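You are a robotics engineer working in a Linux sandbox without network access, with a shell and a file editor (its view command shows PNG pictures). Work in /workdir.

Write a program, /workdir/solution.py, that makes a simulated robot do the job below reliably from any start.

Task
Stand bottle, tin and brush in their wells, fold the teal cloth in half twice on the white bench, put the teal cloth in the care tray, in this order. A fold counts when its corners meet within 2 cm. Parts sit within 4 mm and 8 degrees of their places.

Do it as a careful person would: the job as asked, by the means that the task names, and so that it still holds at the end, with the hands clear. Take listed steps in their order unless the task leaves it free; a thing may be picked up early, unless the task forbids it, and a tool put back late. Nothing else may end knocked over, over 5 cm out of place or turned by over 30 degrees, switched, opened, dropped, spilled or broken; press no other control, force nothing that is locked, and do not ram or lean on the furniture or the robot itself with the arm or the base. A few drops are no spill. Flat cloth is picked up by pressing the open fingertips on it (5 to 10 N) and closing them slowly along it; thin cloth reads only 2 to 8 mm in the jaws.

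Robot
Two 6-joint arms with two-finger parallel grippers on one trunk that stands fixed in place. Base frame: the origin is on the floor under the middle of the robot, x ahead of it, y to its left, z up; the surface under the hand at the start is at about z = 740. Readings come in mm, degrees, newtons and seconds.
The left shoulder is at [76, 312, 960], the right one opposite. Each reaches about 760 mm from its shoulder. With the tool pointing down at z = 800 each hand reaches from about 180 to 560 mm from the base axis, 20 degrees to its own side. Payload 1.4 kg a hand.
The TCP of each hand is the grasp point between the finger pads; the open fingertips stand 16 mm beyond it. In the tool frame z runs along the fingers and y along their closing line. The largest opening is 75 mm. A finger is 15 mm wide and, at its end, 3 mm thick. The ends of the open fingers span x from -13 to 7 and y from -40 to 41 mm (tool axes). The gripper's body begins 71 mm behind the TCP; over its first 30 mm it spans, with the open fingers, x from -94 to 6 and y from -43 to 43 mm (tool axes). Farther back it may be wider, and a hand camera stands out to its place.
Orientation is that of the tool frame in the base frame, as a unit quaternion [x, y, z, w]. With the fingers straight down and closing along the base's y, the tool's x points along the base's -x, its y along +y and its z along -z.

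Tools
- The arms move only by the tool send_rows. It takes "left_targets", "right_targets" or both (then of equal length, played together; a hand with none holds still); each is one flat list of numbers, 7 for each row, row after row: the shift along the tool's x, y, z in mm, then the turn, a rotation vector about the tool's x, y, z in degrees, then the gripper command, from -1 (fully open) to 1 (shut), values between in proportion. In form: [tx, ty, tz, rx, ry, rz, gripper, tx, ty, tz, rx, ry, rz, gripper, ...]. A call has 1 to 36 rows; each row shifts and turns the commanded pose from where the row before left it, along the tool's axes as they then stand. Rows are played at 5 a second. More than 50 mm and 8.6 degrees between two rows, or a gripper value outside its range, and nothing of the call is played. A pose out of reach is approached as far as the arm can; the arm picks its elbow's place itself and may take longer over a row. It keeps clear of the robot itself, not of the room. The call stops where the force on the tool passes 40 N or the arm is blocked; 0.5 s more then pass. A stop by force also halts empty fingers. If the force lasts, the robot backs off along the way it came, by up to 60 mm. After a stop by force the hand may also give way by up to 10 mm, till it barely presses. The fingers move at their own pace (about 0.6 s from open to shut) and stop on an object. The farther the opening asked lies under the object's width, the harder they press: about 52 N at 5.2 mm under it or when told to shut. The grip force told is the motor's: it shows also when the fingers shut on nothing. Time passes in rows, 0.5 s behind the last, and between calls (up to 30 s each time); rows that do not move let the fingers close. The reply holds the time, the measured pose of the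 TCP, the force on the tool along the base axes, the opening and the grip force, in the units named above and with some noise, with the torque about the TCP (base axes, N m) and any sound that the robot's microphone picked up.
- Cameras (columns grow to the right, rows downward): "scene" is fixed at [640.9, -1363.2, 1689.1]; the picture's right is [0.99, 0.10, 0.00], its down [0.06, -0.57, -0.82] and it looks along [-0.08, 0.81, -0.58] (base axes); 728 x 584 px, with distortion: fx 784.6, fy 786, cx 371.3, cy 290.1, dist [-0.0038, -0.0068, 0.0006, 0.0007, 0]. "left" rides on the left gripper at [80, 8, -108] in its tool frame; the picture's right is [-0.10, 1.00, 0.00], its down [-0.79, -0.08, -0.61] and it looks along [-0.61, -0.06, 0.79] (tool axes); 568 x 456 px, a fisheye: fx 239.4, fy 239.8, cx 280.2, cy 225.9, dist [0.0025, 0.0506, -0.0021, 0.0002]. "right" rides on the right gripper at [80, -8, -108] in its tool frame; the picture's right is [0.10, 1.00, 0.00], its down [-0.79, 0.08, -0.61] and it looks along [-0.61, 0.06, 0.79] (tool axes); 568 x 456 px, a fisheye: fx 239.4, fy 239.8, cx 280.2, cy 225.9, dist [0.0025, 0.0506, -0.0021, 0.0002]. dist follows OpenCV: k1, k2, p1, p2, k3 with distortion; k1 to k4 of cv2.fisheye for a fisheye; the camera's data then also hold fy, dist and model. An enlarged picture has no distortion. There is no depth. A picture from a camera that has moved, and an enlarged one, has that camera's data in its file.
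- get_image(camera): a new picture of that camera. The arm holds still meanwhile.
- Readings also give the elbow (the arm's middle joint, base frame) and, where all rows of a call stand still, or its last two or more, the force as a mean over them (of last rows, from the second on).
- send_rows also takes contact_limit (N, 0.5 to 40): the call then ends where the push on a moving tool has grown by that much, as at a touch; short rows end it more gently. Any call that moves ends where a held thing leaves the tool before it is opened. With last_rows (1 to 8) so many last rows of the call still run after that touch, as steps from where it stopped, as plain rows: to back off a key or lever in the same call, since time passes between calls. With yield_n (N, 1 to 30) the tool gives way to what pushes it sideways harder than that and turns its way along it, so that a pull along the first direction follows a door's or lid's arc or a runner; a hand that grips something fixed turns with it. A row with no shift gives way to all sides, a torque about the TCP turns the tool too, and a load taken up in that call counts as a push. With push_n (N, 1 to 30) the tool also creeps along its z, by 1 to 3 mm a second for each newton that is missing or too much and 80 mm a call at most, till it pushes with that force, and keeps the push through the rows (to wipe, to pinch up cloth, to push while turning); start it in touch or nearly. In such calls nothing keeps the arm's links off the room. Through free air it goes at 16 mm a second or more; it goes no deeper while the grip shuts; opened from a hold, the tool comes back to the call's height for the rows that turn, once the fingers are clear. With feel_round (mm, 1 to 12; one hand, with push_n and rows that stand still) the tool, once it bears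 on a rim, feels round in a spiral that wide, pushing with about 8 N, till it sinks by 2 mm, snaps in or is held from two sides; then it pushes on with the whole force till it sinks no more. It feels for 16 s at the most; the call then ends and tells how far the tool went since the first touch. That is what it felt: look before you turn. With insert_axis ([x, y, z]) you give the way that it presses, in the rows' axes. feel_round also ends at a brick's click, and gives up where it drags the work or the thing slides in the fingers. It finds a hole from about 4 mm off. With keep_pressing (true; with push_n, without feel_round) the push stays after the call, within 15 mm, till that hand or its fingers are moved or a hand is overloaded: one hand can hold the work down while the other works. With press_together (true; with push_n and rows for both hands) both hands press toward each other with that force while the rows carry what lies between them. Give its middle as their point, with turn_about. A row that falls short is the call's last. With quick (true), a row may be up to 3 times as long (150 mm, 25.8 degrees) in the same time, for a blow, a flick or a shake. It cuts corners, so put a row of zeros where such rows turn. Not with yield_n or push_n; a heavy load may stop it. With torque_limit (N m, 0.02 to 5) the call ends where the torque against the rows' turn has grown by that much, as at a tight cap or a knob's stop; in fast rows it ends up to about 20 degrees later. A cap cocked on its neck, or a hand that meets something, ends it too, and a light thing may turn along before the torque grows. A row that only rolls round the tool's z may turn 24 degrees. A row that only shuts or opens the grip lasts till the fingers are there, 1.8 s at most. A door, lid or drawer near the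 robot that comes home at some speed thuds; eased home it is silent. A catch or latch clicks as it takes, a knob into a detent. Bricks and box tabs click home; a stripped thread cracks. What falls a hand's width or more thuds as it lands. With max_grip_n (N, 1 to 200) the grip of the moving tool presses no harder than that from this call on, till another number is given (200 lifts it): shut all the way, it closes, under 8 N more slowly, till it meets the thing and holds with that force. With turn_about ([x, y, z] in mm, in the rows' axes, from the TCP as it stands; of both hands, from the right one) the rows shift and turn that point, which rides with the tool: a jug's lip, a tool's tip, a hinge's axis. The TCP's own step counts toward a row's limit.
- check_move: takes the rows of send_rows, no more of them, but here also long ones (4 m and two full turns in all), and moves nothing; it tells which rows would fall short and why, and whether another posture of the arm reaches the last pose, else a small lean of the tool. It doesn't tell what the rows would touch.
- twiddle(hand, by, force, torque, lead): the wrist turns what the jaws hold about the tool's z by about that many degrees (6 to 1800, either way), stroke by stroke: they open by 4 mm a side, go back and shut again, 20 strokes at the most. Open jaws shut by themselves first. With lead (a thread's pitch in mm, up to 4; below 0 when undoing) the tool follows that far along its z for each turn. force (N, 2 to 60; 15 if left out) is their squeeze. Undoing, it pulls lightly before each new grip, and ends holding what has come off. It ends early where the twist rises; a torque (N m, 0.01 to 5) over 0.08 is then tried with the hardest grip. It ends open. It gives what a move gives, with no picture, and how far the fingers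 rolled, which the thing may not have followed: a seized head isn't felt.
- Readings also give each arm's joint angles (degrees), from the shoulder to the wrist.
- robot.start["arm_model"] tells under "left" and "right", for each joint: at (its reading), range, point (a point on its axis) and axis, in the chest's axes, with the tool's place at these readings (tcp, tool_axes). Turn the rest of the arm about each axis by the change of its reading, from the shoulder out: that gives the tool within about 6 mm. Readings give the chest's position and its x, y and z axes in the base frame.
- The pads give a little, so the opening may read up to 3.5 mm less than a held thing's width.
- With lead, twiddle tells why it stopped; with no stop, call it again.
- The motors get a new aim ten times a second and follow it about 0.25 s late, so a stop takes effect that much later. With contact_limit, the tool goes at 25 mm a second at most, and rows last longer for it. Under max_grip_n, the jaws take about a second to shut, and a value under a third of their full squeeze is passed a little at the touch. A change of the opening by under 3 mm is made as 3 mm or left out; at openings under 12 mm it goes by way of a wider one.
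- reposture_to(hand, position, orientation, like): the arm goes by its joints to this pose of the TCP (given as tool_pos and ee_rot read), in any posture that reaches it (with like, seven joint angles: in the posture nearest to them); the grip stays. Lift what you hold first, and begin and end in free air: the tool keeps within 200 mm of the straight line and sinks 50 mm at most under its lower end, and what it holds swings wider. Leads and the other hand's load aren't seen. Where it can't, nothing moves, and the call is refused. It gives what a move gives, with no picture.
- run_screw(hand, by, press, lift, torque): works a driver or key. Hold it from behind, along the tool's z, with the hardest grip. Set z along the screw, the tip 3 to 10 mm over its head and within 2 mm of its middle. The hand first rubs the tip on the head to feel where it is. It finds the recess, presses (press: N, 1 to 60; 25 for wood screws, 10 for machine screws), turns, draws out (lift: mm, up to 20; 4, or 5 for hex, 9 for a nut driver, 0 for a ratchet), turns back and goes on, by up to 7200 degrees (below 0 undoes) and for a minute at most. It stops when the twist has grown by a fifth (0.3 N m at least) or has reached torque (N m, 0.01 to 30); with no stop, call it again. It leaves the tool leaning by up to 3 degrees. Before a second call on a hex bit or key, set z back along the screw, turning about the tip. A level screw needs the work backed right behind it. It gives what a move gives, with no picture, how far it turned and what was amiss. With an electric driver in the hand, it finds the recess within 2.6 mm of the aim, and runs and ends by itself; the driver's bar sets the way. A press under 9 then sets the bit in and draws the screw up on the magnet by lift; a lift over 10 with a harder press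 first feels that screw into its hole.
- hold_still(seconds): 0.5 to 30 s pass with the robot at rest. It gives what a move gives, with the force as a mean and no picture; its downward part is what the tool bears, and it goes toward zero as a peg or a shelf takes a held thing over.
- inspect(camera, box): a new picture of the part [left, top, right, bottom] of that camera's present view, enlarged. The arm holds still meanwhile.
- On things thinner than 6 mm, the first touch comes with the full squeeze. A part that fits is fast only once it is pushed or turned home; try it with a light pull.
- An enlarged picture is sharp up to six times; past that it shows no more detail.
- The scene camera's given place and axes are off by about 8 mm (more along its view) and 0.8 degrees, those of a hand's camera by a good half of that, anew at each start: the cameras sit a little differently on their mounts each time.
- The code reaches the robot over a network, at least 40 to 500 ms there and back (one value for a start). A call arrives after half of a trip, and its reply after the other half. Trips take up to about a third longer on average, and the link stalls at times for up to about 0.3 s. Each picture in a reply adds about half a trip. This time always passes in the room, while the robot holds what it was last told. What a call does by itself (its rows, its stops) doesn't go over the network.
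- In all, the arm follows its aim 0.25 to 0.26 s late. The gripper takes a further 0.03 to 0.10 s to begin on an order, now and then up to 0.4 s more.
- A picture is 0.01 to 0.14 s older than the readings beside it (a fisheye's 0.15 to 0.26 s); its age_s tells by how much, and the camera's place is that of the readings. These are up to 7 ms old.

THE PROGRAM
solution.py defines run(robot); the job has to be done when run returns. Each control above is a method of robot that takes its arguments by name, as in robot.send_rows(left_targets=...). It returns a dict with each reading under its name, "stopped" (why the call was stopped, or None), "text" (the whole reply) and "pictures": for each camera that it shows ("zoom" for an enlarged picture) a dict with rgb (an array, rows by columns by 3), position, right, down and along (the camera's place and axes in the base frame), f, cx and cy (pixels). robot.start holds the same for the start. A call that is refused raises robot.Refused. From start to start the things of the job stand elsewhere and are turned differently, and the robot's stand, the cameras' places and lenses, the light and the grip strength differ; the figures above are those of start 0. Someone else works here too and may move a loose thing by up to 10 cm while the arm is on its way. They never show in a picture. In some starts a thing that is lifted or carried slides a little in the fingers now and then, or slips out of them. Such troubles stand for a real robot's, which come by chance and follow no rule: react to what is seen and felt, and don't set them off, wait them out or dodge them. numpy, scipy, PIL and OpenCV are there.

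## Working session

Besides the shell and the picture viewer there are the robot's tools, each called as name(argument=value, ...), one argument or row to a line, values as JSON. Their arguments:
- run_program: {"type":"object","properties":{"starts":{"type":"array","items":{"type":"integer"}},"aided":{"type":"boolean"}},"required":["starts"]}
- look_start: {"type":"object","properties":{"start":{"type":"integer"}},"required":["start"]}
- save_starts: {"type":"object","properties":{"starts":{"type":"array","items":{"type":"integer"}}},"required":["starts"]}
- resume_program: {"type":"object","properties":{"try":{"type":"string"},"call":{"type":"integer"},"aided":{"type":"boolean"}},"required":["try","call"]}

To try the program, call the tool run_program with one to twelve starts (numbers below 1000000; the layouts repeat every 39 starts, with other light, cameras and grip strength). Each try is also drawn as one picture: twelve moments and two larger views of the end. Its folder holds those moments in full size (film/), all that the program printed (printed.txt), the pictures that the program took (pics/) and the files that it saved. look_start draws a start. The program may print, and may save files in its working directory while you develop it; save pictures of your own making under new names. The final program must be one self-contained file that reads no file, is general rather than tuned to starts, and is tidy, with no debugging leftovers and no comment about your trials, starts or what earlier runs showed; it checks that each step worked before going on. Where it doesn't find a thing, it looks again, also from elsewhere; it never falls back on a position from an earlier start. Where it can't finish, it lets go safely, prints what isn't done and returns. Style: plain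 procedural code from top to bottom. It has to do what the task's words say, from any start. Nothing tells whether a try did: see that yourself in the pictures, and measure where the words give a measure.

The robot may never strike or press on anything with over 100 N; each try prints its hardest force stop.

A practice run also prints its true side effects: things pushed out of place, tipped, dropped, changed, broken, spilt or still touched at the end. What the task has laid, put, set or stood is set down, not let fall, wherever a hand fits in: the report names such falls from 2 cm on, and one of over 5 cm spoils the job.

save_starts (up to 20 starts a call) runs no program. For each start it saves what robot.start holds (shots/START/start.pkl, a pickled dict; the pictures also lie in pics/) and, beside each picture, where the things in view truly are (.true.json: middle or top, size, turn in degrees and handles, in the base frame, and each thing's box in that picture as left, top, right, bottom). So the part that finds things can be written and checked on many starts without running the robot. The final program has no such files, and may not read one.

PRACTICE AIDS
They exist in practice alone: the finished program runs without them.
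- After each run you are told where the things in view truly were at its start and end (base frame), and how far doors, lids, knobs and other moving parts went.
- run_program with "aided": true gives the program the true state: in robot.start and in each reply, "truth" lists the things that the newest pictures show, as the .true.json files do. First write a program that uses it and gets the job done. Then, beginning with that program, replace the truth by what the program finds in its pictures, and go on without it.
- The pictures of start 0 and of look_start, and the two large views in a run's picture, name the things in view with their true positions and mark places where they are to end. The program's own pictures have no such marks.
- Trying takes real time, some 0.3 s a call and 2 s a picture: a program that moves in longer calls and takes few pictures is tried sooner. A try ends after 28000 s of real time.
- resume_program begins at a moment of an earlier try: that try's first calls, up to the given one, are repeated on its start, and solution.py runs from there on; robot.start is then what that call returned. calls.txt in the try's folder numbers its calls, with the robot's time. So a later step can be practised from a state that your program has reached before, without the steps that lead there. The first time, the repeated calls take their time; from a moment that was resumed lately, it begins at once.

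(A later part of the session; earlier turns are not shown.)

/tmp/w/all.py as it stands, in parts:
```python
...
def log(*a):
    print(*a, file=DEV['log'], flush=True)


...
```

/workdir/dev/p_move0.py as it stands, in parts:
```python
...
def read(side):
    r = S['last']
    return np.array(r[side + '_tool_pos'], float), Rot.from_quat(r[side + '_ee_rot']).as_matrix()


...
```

```bash
cd /workdir && cat src/e_wells.py src/y_dev.py; echo ------; cat dev/m10.py; echo ------; cat dev/m14.py; echo -----; cat dev/a23.py; cat dev/ed.py
```

```text
# ---------------------------------------------------------------- standing the things in their wells

# How far a thing may be from where it is thought to be: on a level top, anyhow, and in the fingers.
ON_LEVEL = np.array([6, 6, 1.5, 1.5, 1.5, 8])
ANYHOW = np.array([10, 10, 8, 10, 10, 10])
IN_HAND = np.array([5, 1, 5, 1.5, 8, 1.5])
WIDE = (12, 7, 4, 2, 1)


def zoom_on(robot, camera, points, margin):
    return close_up(robot, camera, np.concatenate([points + margin * d for d in np.r_[np.eye(3), -np.eye(3)]]))


def refit(robot, camera, name, pose):
    """The pose of a thing that lies free near pose, fitted in an enlarged picture; None where it is not there."""
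    cam = zoom_on(robot, camera, points_at(name, pose), 14.0)
    sunk = WELLS[name][2] if norm(pose[0] - well_of(name)[0]) < 10 else -1.0
    found, agree = fit_thing(cam, name, pose, ON_LEVEL, reaches=WIDE[1:], sunk=sunk)
    if agree < 0.75:
        other, better = fit_thing(cam, name, pose, ANYHOW, reaches=WIDE, sunk=sunk)
        if better > max(agree + 0.15, 0.7):
            found, agree = other, better
    log_fit('free', name, found, [agree])  #DEV
    return found if agree > 0.55 else None


def search(robot, camera, name, places):
    """Looks for a thing at these places in a new picture. Gives its pose or None."""
    cam = picture(robot, camera)
    for toppled in (False, True) if name == 'bottle' else (False,):
        left = places
        for _ in range(3):
            guess, score = spot_thing(cam, name, left, toppled)
            log('spot', name, camera, toppled, None if guess is None else guess[0], score)  #DEV
            if score < 0.55:
                break
            found = refit(robot, camera, name, guess)
            if found:
                return found
            left = left[norm(left - at(middle_of(name, guess), BENCH)) > 30]
    return None


def find_thing(robot, name):
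    """Looks for a thing all over the bench, with the scene camera and then from the hands. Gives whether it found it."""
    views = [('scene', None)] + [(s, leaned(s, (at(arm_base(s) + r * along(a * SIGN[s]), BENCH + 205), tool(a * SIGN[s] + turn))))
                                 for s in SIDES for r, a, turn in ((260, 0, 0), (400, 10, 0), (400, -25, 40), (300, -50, 0))]
    for camera, pose in views:
        park(robot, [s for s in SIDES if s != camera])
        if pose:
            travel(robot, {camera: pose})
            wait(robot, [camera])
        found = search(robot, camera, name, bench_points((480, 720), 3.0))
        if found:
            S['things'][name] = found
            return True
    S['things'].pop(name, None)
    return False


def look_again(robot, side, name):
    """Looks from a hand for a thing at or round its last place. Gives whether it found it."""
    pose = S['things'][name]
    picture(robot, side)
    found = refit(robot, side, name, pose) or search(robot, side, name, level_grid(at(pose[0], BENCH), (140, 140), 2.5).reshape(-1, 3))
    S['things'][name] = found or pose
    return found is not None


def shift_with(grip, name, old, new):
    """The hand's pose after a thing has turned out to lie at new instead of old."""
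    axes = long_axis(name, old), long_axis(name, new)
    turn = rotv([0, 0, 0 if axes[0] is None or axes[1] is None else wrap(heading(axes[1]) - heading(axes[0]), 180)])
    return middle_of(name, new) + turn @ (grip[0] - middle_of(name, old)), turn @ grip[1]


def holds(side):
    return width(side) > 8 and squeeze(side) > 15


def seen_in_hand(robot, side, name, held):
    """The pose of a held thing in the hand, which it may have slid or turned in."""
    hand = where(side)
    pose, pads = onto(hand, held), hand[0] + 8 * hand[1][:, 2]
    cam = zoom_on(robot, side, points_at(name, pose), 8.0)
    fits = [fit_thing(cam, name, pose, IN_HAND, hand[1], pads)]
    if fits[0][1] < 0.7:
        drops = range(0, 70, 10) if name == 'bottle' else (0, 8)
        cam = zoom_on(robot, side, np.r_[points_at(name, pose), points_at(name, raised(pose, -drops[-1]))], 18.0)
        guesses = [shifted(raised(pose, -drop), np.array([0, 0, 0, 0, turn, 0.0]), hand[1], pads) for drop in drops for turn in (0, -14, 14)]
        fits += [fit_thing(cam, name, guess, 2 * IN_HAND, hand[1], pads, WIDE) for guess in guesses]
    pose, agree = max(fits, key=lambda f: f[1])
    log_fit('held', name, pose, [fits[0][1], agree], within(held, within(hand, pose)))  #DEV
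    return within(hand, pose) if agree > 0.5 else held


def back_off(robot, side, name):
    take_up([side], 0.5)
    move(robot, {side: leaned(side, backed(where(side), BACK_OFF[name]), 0.0, 12)}, step=12)


def pick(robot, side, name, grip):
    """Takes hold of a thing, looking at it on the way there. Gives its pose in the hand, or None."""
    planned, aim = S['things'][name], grip
    set_grip(robot, [side], 75)
    for stage in ('over', 'before', 'at'):
        before = backed(aim, BACK_OFF[name])
        if stage == 'at':
            found = not any(correct(robot, {side: backed(aim, by)}, step=12.0) for by in (14.0, 1.0))
            found = found and refit(robot, side, name, S['things'][name])
            S['things'][name] = found or S['things'][name]
        else:
            go_to(robot, {side: over(side, before) if stage == 'over' else before})
            wait(robot, [side])
            found = look_again(robot, side, name) or stage == 'over'
        last, aim = aim, shift_with(grip, name, planned, S['things'][name])
        if not found or row_count(last, aim, 12.0, 8.0) > 1 or upright(planned) != upright(S['things'][name]):
            return back_off(robot, side, name) if stage == 'at' else None
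    settle(robot, {side: aim}, 1.3, 2)
    held = within(where(side), found)
    set_grip(robot, [side], 0)
    if not holds(side):
        wait(robot, [side], 2)
    if not holds(side) or abs(width(side) - THICKNESS[name]) > 7:
        set_grip(robot, [side], 75, 2)
        return back_off(robot, side, name)
    return held[0] - [0, middle_of(name, held)[1], 0], held[1]


def sag_of(side):
    return max((S['aim'][side][0] - reading(side)[0])[2], 0.0)


def hoist(robot, side, name, held):
    """Lifts a held thing just clear of the bench, or of the tray where that is under it. Gives the hand's pose there."""
    points = points_at(name, onto(where(side), held))
    at_tray = outside(points, standing(at(S['tray'], BENCH), S['tray'][2]), (*TRAY_HALF, 12, 0, 999)).min() < 12
    pose = raised(where(side), max(BENCH + (36 if at_tray else 19) - points[:, 2].min(), 0.0))
    for _ in range(3):
        if where(side)[0][2] < pose[0][2] - 4 and holds(side):
            move(robot, {side: leaned(side, raised(pose, sag_of(side)), 1.0, 24)}, step=8)
    return pose


def bring(robot, side, name, held, goal, lift):
    """Carries a held thing to lift over goal. Gives its pose in the hand, or None where it is lost, and whether it got there."""
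    for _ in range(4):
        start = hoist(robot, side, name, held)
        if not holds(side):
            break
        held = seen_in_hand(robot, side, name, held)
        if points_at(name, onto(where(side), held))[:, 2].min() < BENCH + 9:
            continue
        value, _, pose = best_place(side, name, goal, held, lift)
        if value < -8 and goal[1] is not None:
            break
        end = raised(pose, lift)
        if not move(robot, {side: carry_way(side, name, held, start, end, sag_of(side))}, step=22):
            correct(robot, {side: leaned(side, end, 3.0, 10)})
        if not holds(side):
            break
        picture(robot, side)
        held = seen_in_hand(robot, side, name, held)
        if norm(onto(where(side), held)[0] - goal[0] - lift * UP) < 16:
            return held, True
    if not holds(side):
        S['things'][name] = standing(at(onto(where(side), held)[0], BENCH), heading(onto(where(side), held)[1][:, 0]))
    return held if holds(side) else None, False


def lower(robot, side, pose, heights):
    """Lets a loaded hand down onto pose by steps, righting it on the way. Gives how far over pose it came to rest."""
    for height in heights:
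        correct(robot, {side: raised(pose, height)}, step=6.0)
    nudge(robot, {side: -(where(side)[0][2] - pose[0][2] + 3) * UP}, step=3.5)
    return where(side)[0][2] - pose[0][2]


def release(robot, side, name):
    """Lets what the thing stands on bear the load, opens and draws back."""
    here, there = S['aim'][side], raised(reading(side), -1.5)
    rows = straight(here, there, 1 + int(row_count(here, there, 5.0, 2.0)))
    play(robot, {side: [(*pose, S['grip'][side]) for pose in rows]})
    set_grip(robot, [side], THICKNESS[name] + 14, 2)
    back_off(robot, side, name)


def set_down(robot, side, name, held, goal):
    """Stands a held thing at a free place, or straight under the hand where it can't get there. Gives whether it stands."""
    held, there = bring(robot, side, name, held, goal, 19)
    if held:
        pose = best_place(side, name, goal, held, 19)[2]
        if not there:
            pose = raised(where(side), BENCH - points_at(name, onto(where(side), held))[:, 2].min())
        lower(robot, side, pose, (10, 4))
        foot, axes = onto(where(side), held)
        S['things'][name] = standing(at(foot, CLOTH_LEVEL), heading(axes[:, 0]))
        release(robot, side, name)
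    return held is not None


def offset_from(cam, place, pose):
    """How far pose lies beside place, once it is slid along the line of sight to the level of place."""
    line = pose[0] - cam['position']
    return pose[0] - place[0] - line * (pose[0][2] - place[0][2]) / line[2]


def seen_well(robot, side, name, held, guess, span):
    """The pose of the well under a held thing with the picture that shows it; None where it is not there."""
    cam = zoom_on(robot, side, np.r_[around(guess, 36, 20), points_at(name, (guess, well_of(name)[1]))[::3]], 9.0)
    well, agree = fit_well(cam, name, covers(cam, name, onto(where(side), held)), guess, span)
    log_fit('well', name, well, [agree], within(well_of(name), well))  #DEV
    return (standing(well[0], heading(well[1][:, 0])) if agree > 0.6 else None), cam


def nearest_place(side, name, goal, held, lift):
    return min(places_for(side, name, goal, held), key=lambda option: row_count(where(side), raised(option[1], lift), 10.0, 1.0))


def centre_brush(robot, side, held, well):
    """Slides the brush, whose bristles have play in their well, to the middle of it."""
    for _ in range(3):
        held = seen_in_hand(robot, side, 'brush', held)
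        seen, cam = seen_well(robot, side, 'brush', held, well[0], 3.0)
        if not seen or not holds(side):
            break
        off = offset_from(cam, nearest_place(side, 'brush', seen, held, 0)[0], onto(where(side), held))
        log('centre', off)  #DEV
        if not 1.3 < norm(off) < 9:
            break
        settle(robot, {side: (where(side)[0] - off + 0.5 * UP, where(side)[1])}, 0.7, 3)


def seat(robot, name, held):
    """Stands the thing in the right hand in its well, else on the cloth. Gives whether it has set it down."""
    side, depth = 'right', WELLS[name][2] - 4
    for attempt in range(4):
        held, there = bring(robot, side, name, held, well_of(name), 34)
        well = seen_well(robot, side, name, held, well_of(name)[0], 9.0)[0] if there else None
        if not well:
            break
        pose = nearest_place(side, name, well, held, 34)[1]
        pose = pose[0] + min(attempt, 1) * 1.5 * along(120 * attempt), pose[1]
        short = lower(robot, side, pose, (26, depth + 5, depth + 1.5))
        if 3 < short < depth - 4:
            nudge(robot, {side: -8 * UP}, step=2.0)
        log('short', short, where(side)[0] - pose[0])  #DEV
        if holds(side) and short < depth - 4:
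            if name == 'brush':
                centre_brush(robot, side, held, well)
            release(robot, side, name)
            S['things'][name] = well
            if look_again(robot, side, name):
                off = offset_from(S[side + '_view'], well, S['things'][name])
                log('seated?', off, S['things'][name][0][2] - well[0][2], vec_of(within(well, S['things'][name])[1]))  #DEV
                if norm(off) < 7 and S['things'][name][1][2, 2] > np.cos(np.radians(6)):
                    S['things'][name] = well_of(name)
                    S['seated'].append(name)
            return True
    return held is not None and set_down(robot, side, name, held, handover_spots()[0])


def stand_in_well(robot, name):
    """Takes a thing to its well, by way of the cloth where the right hand can't do it alone. Gives whether it is there."""
    known = handed = False
    for _ in range(12):
        if not known and not find_thing(robot, name):
            break
        side = 'right'
        value, grip, goal = best_grip(side, name, [well_of(name)], 34)
        if value < (-8 if handed else 2):
            options = [(*best_grip(s, name, handover_spots(), 19), s) for s in SIDES]
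            value, grip, goal, side = max(options, key=lambda option: option[0])
        log('PLAN', name, side, value, S['things'][name][0], goal[0])  #DEV
        if value < -12:
            break
        park(robot, [s for s in SIDES if s != side])
        planned = S['things'][name]
        held = pick(robot, side, name, grip)
        if not held:
            known, handed = norm(S['things'][name][0] - planned[0]) > 5, False
            continue
        known = handed = seat(robot, name, held) if goal[1] is not None else set_down(robot, side, name, held, goal)
        if name in S['seated']:
            return True
        if not known:
            set_grip(robot, [side], 75)
            go_to(robot, {side: over(side, where(side))})
            known = look_again(robot, side, name)
        if goal[1] is not None:
            find_tray(robot)
    return False


# ---- dev helpers
import time, pickle
DEV = {'log': open('log.txt', 'w'), 'pics': [], 'snaps': [], 't0': time.time()}
np.set_printoptions(suppress=True, precision=1, linewidth=200)


def log(*a):
    print(*a, file=DEV['log'], flush=True)


def say(*a):
    print(*a); log(*a)


def note(reply):
    if 'left_tool_pos' in reply:
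        S['last'] = reply
    if 'truth' in reply:
        DEV['truth'] = reply['truth']
    DEV['calls'] = DEV.get('calls', -1) + 1
    return reply


def log_play(paths, options):
    r = S['last']
    for s in paths:
        p, R = reading(s)
        log(f"  #{DEV['calls']} t{r['t']} {s[0]} n{len(paths[s])} p{where(s)[0]} d{p - S['aim'][s][0]} dR{vec_of(R @ S['aim'][s][1].T)} F{force(s)} w{width(s)} g{r[s + '_grasp_force']}", options or '', r['stopped'] or '')
    extra = [l for l in r['text'].split('\n') if not l.startswith(('left_', 'right_', 'chest', 't:', 'right joints', 'left joints', 'stopped'))]
    extra = [l for l in extra if not l.startswith('stops so far')]
    if extra: log('     TEXT', extra)


def log_picture(name, cam):
    DEV['pics'].append((DEV['calls'], name, {k: v for k, v in cam.items() if k != 'rgb'}, {t['name'] + ('_top' if 'top' in t else ''): t for t in DEV.get('truth', [])}))
    log(f"  #{DEV['calls']} picture {name}", 'zoom' if 'model' not in cam else '')


def log_learn(cam, righted, seen):
    side = cam['side']
    if seen:
        log('  learn', side, 'before', seen[0] - cam['position'], vec_of(seen[1].T @ axes_of(cam)), 'after', seen[0] - righted['position'], vec_of(seen[1].T @ axes_of(righted)), 'tips', len(S['tips'][side]), S['errors'][side])
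    else:
        log('  learn', side, 'nothing')


def truth(name, key='centre'):
    for t in DEV.get('truth', []):
        if name in t['name'] and key in t:
            return t


def snap(robot, centre, half):
    DEV['snaps'].append(close_up(robot, 'scene', around(np.array(centre, float), half))['rgb'])


def hand_snap(robot, side):
    DEV['snaps'].append(picture(robot, side)['rgb'])


def tip_snap(robot, side):
    DEV['snaps'].append(picture(robot, side, [184, 130, 384, 290])['rgb'])


def sheet(cols=5, w=340, name='sheet.png'):
    ims = []
    for i in DEV['snaps']:
        k = min(w / i.shape[1], w * .8 / i.shape[0]); im = np.zeros((int(w * .8), w, 3), np.uint8)
        j = cv2.resize(i[:, :, ::-1], (int(i.shape[1] * k), int(i.shape[0] * k)), interpolation=cv2.INTER_AREA)
        im[:j.shape[0], :j.shape[1]] = j[:im.shape[0], :im.shape[1]]; cv2.putText(im, str(len(ims)), (4, 18), 0, .6, (0, 0, 255), 2); ims.append(im)
    while len(ims) % cols: ims.append(ims[0] * 0)
    if ims: cv2.imwrite(name, np.vstack([np.hstack(ims[i:i + cols]) for i in range(0, len(ims), cols)]))


def true_corners(tag='', out=None):
    t = truth('cloth')
    if not t: return None
    c = np.array(t['own_corners'])
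    (out or log)(tag, 'CLOTH', c.astype(int).tolist(), 'top', t['top_z'], 'open', t['lies_open'], 'd03 %.0f d12 %.0f d01 %.0f d23 %.0f d02 %.0f d13 %.0f' % tuple(norm(c[i] - c[j]) for i, j in ((0, 3), (1, 2), (0, 1), (2, 3), (0, 2), (1, 3))))
    return c


def plain_state():
    return {k: v for k, v in S.items() if k != 'last'}


def finish_dev():
    sheet()
    pickle.dump({'pics': DEV['pics'], 'S': plain_state()}, open('dev.pkl', 'wb'))
    log('real time', time.time() - DEV['t0'])


NAMES = {'bottle': 'polish bottle', 'tin': 'wax tin', 'brush': 'upholstery brush'}


def log_fit(kind, name, pose, agree, change=None):
    t = truth(NAMES[name]) if kind != 'well' else None
    mid = pose[0] + pose[1][:, 2] * BLOCKS[name][-1][4] / 2
    DEV['pics'][-1][2]['tag'] = (kind, name, pose)
    log('  FIT', kind, name, np.round(agree, 2).tolist(), 'foot', pose[0], 'tilt', np.degrees(pose[1][:2, 2]), '' if change is None else f'change {change[0]} {vec_of(change[1])}',
        '' if not t else f"true {t['centre']} tilt {t['tilt']} err {mid - t['centre']}")


def log_cloth(tag, *more):
    t = truth('cloth')
    cams = [m for m in more if isinstance(m, dict) and 'rgb' in m]
    more = [m for m in more if not (isinstance(m, dict) and 'rgb' in m)]
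    if cams: DEV['snaps'].append(cams[0]['rgb'])
    if tag == 'measured': more += [S['corners'][:, :2].astype(int).tolist(), side_lengths(S['corners'])]
    log(tag, *more)
    if t:
        c = np.array(t['own_corners'], float)
        if 'T' not in DEV:
            m = S['corners'][:, :2]; a = c[:, :2] - c[:, :2].mean(0); b = m - m.mean(0)
            ang = np.degrees(np.arctan2(np.sum(a[:, 0] * b[:, 1] - a[:, 1] * b[:, 0]), np.sum(a * b)))
            DEV['T'] = (rotv([0, 0, ang]), at(c.mean(0), 0), at(m.mean(0), 0))
        R, a, b = DEV['T']; c = (c - a) @ R.T + b
        log('   TRUE', np.round(c).astype(int).tolist(), 'top', t['top_z'], 'open', t['lies_open'], 'd03 %.0f d12 %.0f d01 %.0f d23 %.0f d02 %.0f d13 %.0f' % tuple(norm(c[i] - c[j]) for i, j in ((0, 3), (1, 2), (0, 1), (2, 3), (0, 2), (1, 3))))


def dev_grips(robot, sides):
    for s in sides:
        DEV['snaps'].append(picture(robot, s, [150, 110, 410, 320])['rgb'])


def dev_top(robot, side, middle, yaw):
    set_grip(robot, [side], 75)
    carry(robot, {side: [(at(middle, BENCH + 110) - 10 * along(yaw), yaw)]})
    wait(robot, [side])
    cam = picture(robot, side)
    grid = level_grid(np.zeros(3), (130, 130), 0.8)[::-1, ::-1].transpose(1, 0, 2) @ rotv([0, 0, yaw]).T + at(middle, BENCH + 8) - 26 * along(yaw + 90)
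    im = sample(cam['rgb'], project(cam, grid)).copy()
    im[::25, ::25] = 255, 0, 0
    DEV['snaps'].append(im)


def dev_rel(robot, tag, centre=None, half=150):
    t = truth('cloth')
    snap(robot, centre if centre is not None else np.array(t['centre'], float), half)
    t = truth('cloth')
    if t:
        c = np.array(t['own_corners'], float)
        say(tag, 'c3', c[3].astype(int).tolist(), str((c[:3] - c[3]).astype(int).tolist()).replace(', ', ','), 'max %.0f' % norm(c[:, None] - c[None]).max())


def resumed(robot):
    import os, re
    n = int(re.search(r'start(\d+)', os.getcwd()).group(1))
    begin(robot)
    S.update(SAVED[n])
    for camera in ('scene', *SIDES): picture(robot, camera)
    DEV['T'] = (np.eye(3), np.zeros(3), np.zeros(3))
    return n
------


def run(robot):
    try:
        begin(robot)
        assert get_bearings(robot)
        for name in WELLS:
            find_thing(robot, name)
        for name in WELLS:
            say(name, stand_in_well(robot, name), S['last']['t'])
        park(robot, SIDES)
        find_tray(robot)
        snap(robot, at(S['tray'], BENCH), 170)
    finally:
        finish_dev()
------


def run(robot):
    import os, re
    n = int(re.search(r'start(\d+)', os.getcwd()).group(1)); k = n // 39; j = [9, 22, 31, 35].index(n % 39)
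    DEV['arc'] = [[(-155, 130), (-92, 94), (-38, 46), (-8, 15)], [(-155, 120), (-95, 82), (-45, 40), (-12, 14)], [(-155, 108), (-100, 68), (-50, 32), (-16, 12)]][k % 3]
    DEV['pat'] = j % 2
    log('PAR', k % 3, DEV['pat'])
    try:
        begin(robot)
        assert get_bearings(robot)
        log_cloth('surveyed')
        S['things'] = {n: well_of(n) for n in WELLS}
        ok = lay_ready(robot) and first_fold(robot) and measure_cloth(robot)
        ok = ok and second_fold(robot) and measure_cloth(robot) and stow_cloth(robot)
        set_grip(robot, SIDES, 75)
        S['corners'] = around(at(S['tray'], BENCH), 80)[::2]
        cam = spot_cloth(robot, 0); log_cloth('end', cam)
        rim = (on_level(cam, project(cam, cloth_rim(cam)[0]), BENCH + 12) - in_tray(S['tray'], [-34, 0, 0])) @ rotv([0, 0, S['tray'][2]])
        log('INTRAY', rim.min(0)[:2], rim.max(0)[:2], round(wrap(cv2.minAreaRect(rim[:, :2].astype(np.float32))[2], 90)))
    finally:
        finish_dev()
-----
import sys,glob,re,ast,numpy as np
for d in sorted(glob.glob(f'/workdir/runs/{sys.argv[1]}_start*'),key=lambda d:(int(d.split('start')[1])%39,int(d.split('start')[1]))):
    L=open(d+'/log.txt').read().replace('np.float64','').split('\n')
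    out=[d.split('_')[-1]]
    for i,l in enumerate(L):
        if l.startswith('PINCH'): out.append('P'+re.sub(r'[\[\] ]','',l[5:].split(')] [')[0])+')')
        if l.startswith(('INTRAY','STOW')): out.append(l.replace('STOW pitch','p').split('[')[0][:5] if l[0]=='S' else l)
        if l.startswith('PAR'): out.append('\n     '+l)
        if l.startswith(('measured','end')) and i+1<len(L) and 'TRUE' in L[i+1]:
            c=np.array(ast.literal_eval(L[i+1].split('TRUE')[1].split('top')[0].strip()))
            D=np.linalg.norm(c[:,None]-c[None],axis=2)
            if D[0,3]>200: continue
            if D[0,1]>200: out.append(f"F1 c0-c3{(c[0]-c[3]).tolist()} c1-c2{(c[1]-c[2]).tolist()}".replace(', ',','))
            else: out.append(f"{'END' if l.startswith('end') else 'F2'} {(c[:3,:2]-c[3,:2]).tolist()} max {D.max():.0f}".replace(', ',','))
        if 'stopped' in l or 'TEXT' in l: out.append('!'+l.split('stopped')[-1][:60] if 'stopped' in l else '!'+l[12:90])
    print(' '.join(out))
def edit(path,pairs):
    s=open(path).read()
    for a,b in pairs:
        assert a in s, a
        s=s.replace(a,b,1)
    open(path,'w').write(s)
```

```bash
cd /workdir && python3 - <<'E'
import glob,re,numpy as np
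v=[[],[],[]]
for r in range(27,35):
  for d in glob.glob(f'runs/{r:03d}_start*'):
    try: L=[l for l in open(d+'/log.txt').read().replace('np.float64','').split('\n') if l.startswith('PINCH')]
    except: continue
    for l in L:
        t=eval(l[5:].split(')] [')[0]+')]')
        if len(t)==2: v[0]+=[x[2] for x in t]
print(np.sort(v[0]).tolist())
E
cat dev/m17.py | head -60; cat dev/cl.sh
```

```text
[1.8, 1.8, 1.9, 1.9, 1.9, 1.9, 1.9, 1.9, 1.9, 1.9, 1.9, 1.9, 1.9, 1.9, 1.9, 1.9, 1.9, 1.9, 1.9, 1.9, 1.9, 1.9, 1.9, 1.9, 1.9, 1.9, 1.9, 1.9, 1.9, 1.9, 1.9, 1.9, 1.9, 1.9, 1.9, 1.9, 1.9, 1.9, 1.9, 1.9, 1.9, 1.9, 1.9, 1.9, 2.0, 2.0, 2.0, 2.0, 2.0, 2.0, 2.0, 2.0, 2.0, 2.0, 2.0, 2.0, 2.0, 2.0, 2.0, 2.0, 2.0, 2.0, 2.0, 2.1, 2.1, 2.1, 2.1, 2.1, 2.1, 2.1, 2.1, 2.1, 2.1, 2.1, 2.1, 2.1, 2.1, 2.1, 2.2, 2.2, 2.2, 2.2, 2.2, 2.2, 2.2, 2.2, 2.2, 2.3, 2.3, 2.3, 2.3, 2.3, 2.3, 2.4, 2.5, 2.6]


def pinch2(robot, side, p, inward, yaw, opening, gap, tilts, push, lead):
    R = tool(yaw, 0, tilts[0])
    pitch = pitch_for(side, p + inward * (opening / 2 - gap), yaw, tilts[0])
    first = tips_at(p + inward * (opening / 2 - gap), yaw, pitch, tilts[0])
    press(robot, {side: first}, opening, push)
    steps = [*np.linspace(opening, 12, int((opening - 12) / 3.3) + 1)[1:], 0.0]
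    p0, R0 = S['aim'][side]
    tip = p0 + 16 * R0[:, 2]
    rows = []
    for k, w in enumerate(steps, 1):
        R = rotv(along(yaw) * (tilts[1] - tilts[0]) * k / len(steps)) @ R0
        rows.append((tip - 16 * R[:, 2] + inward * ((opening - max(w, 3)) / 2 + lead * min(k / 4, 1)), R, grip_for(w)))
    play(robot, {side: rows}, push_n=push)
    for _ in range(2):
        if width(side) > 10.5:
            set_grip(robot, [side], 0, 1, push_n=push)
    return round((fingertips(side) - p) @ inward)


VARIANTS = [(46, 4, (2.5, 2.5), 10, 1.5), (46, 4, (7, 7), 10, 1.5), (46, 4, (5, 14), 10, 1.5), (46, 6, (11, 14), 6, 1.5), (38, 5, (7, 12), 6, 6)]


def run(robot):
    import os, re
    n = int(re.search(r'start(\d+)', os.getcwd()).group(1)); k = n // 39; j = [9, 22, 31, 35].index(n % 39)
    DEV['arc'] = [[(-155, 130), (-92, 94), (-38, 46), (-8, 15)], [(-155, 120), (-95, 82), (-45, 40), (-12, 14)]][k % 3 // 2]
    DEV['tail'] = (35, 31, 31)[k % 3]
    log('PAR', k % 3, DEV['tail'])
    try:
        begin(robot)
        assert get_bearings(robot)
        log_cloth('surveyed')
        assert lay_ready(robot) and first_fold(robot) and measure_cloth(robot)
        DEV['snaps'] = DEV['snaps'][-1:]
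        side = 'left'
        ahead, left = cloth_axes()
        yaw, c = heading(ahead), S['corners']
        point = c[2] - 84 * ahead
        for trial in range(5):
            v = (trial + 3 * j + k) % 5
            hover(robot, {side: (point, left, yaw)}, 46)
            line = edge_line(outline_in(picture(robot, side)), point, left, 20.0)
            if line is None:
                break
            point = line[0]
            c0 = np.array(truth('cloth')['own_corners'], float)
            dep = pinch2(robot, side, point, left, yaw, *VARIANTS[v])
            got = (width(side), squeeze(side), round(plies(side), 1))
            lift_off(robot, [side], 25)
            base = at(point, BENCH)
            carry(robot, {side: [(base + 45 * left + 45 * UP, yaw), (base + 75 * left + 70 * UP, yaw)]})
            dev_grips(robot, [side])
            c1 = np.array(truth('cloth')['own_corners'], float)
            log('TRIAL', trial, 'v', v, 'before', (c0[1] - c0[2]).astype(int).tolist(), got, 'dep', dep, 'z', (c1[1:3, 2] - 740).astype(int).tolist())
            carry(robot, {side: [(base + 45 * left + 40 * UP, yaw), (base + 24 * left + 9 * UP, yaw)]})
            set_grip(robot, [side], 24)
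            carry(robot, {side: [(base - 18 * left + 9 * UP, yaw), (base - 18 * left + 50 * UP, yaw)]}, 6.0)
            point = point - 6 * left
#!/bin/bash
# short cloth log of a run folder
grep -vE "^  #[0-9]+ (t[0-9.]+ [lr] n[0-9]+ p.*[0-9}] +$|picture)|FIT|^spot|learn|^pressed" $1/log.txt | sed -n '/^measured/,$p' | sed 's/np.float64//g; s/array//g; s/  */ /g' | cut -c1-${2:-200}
```

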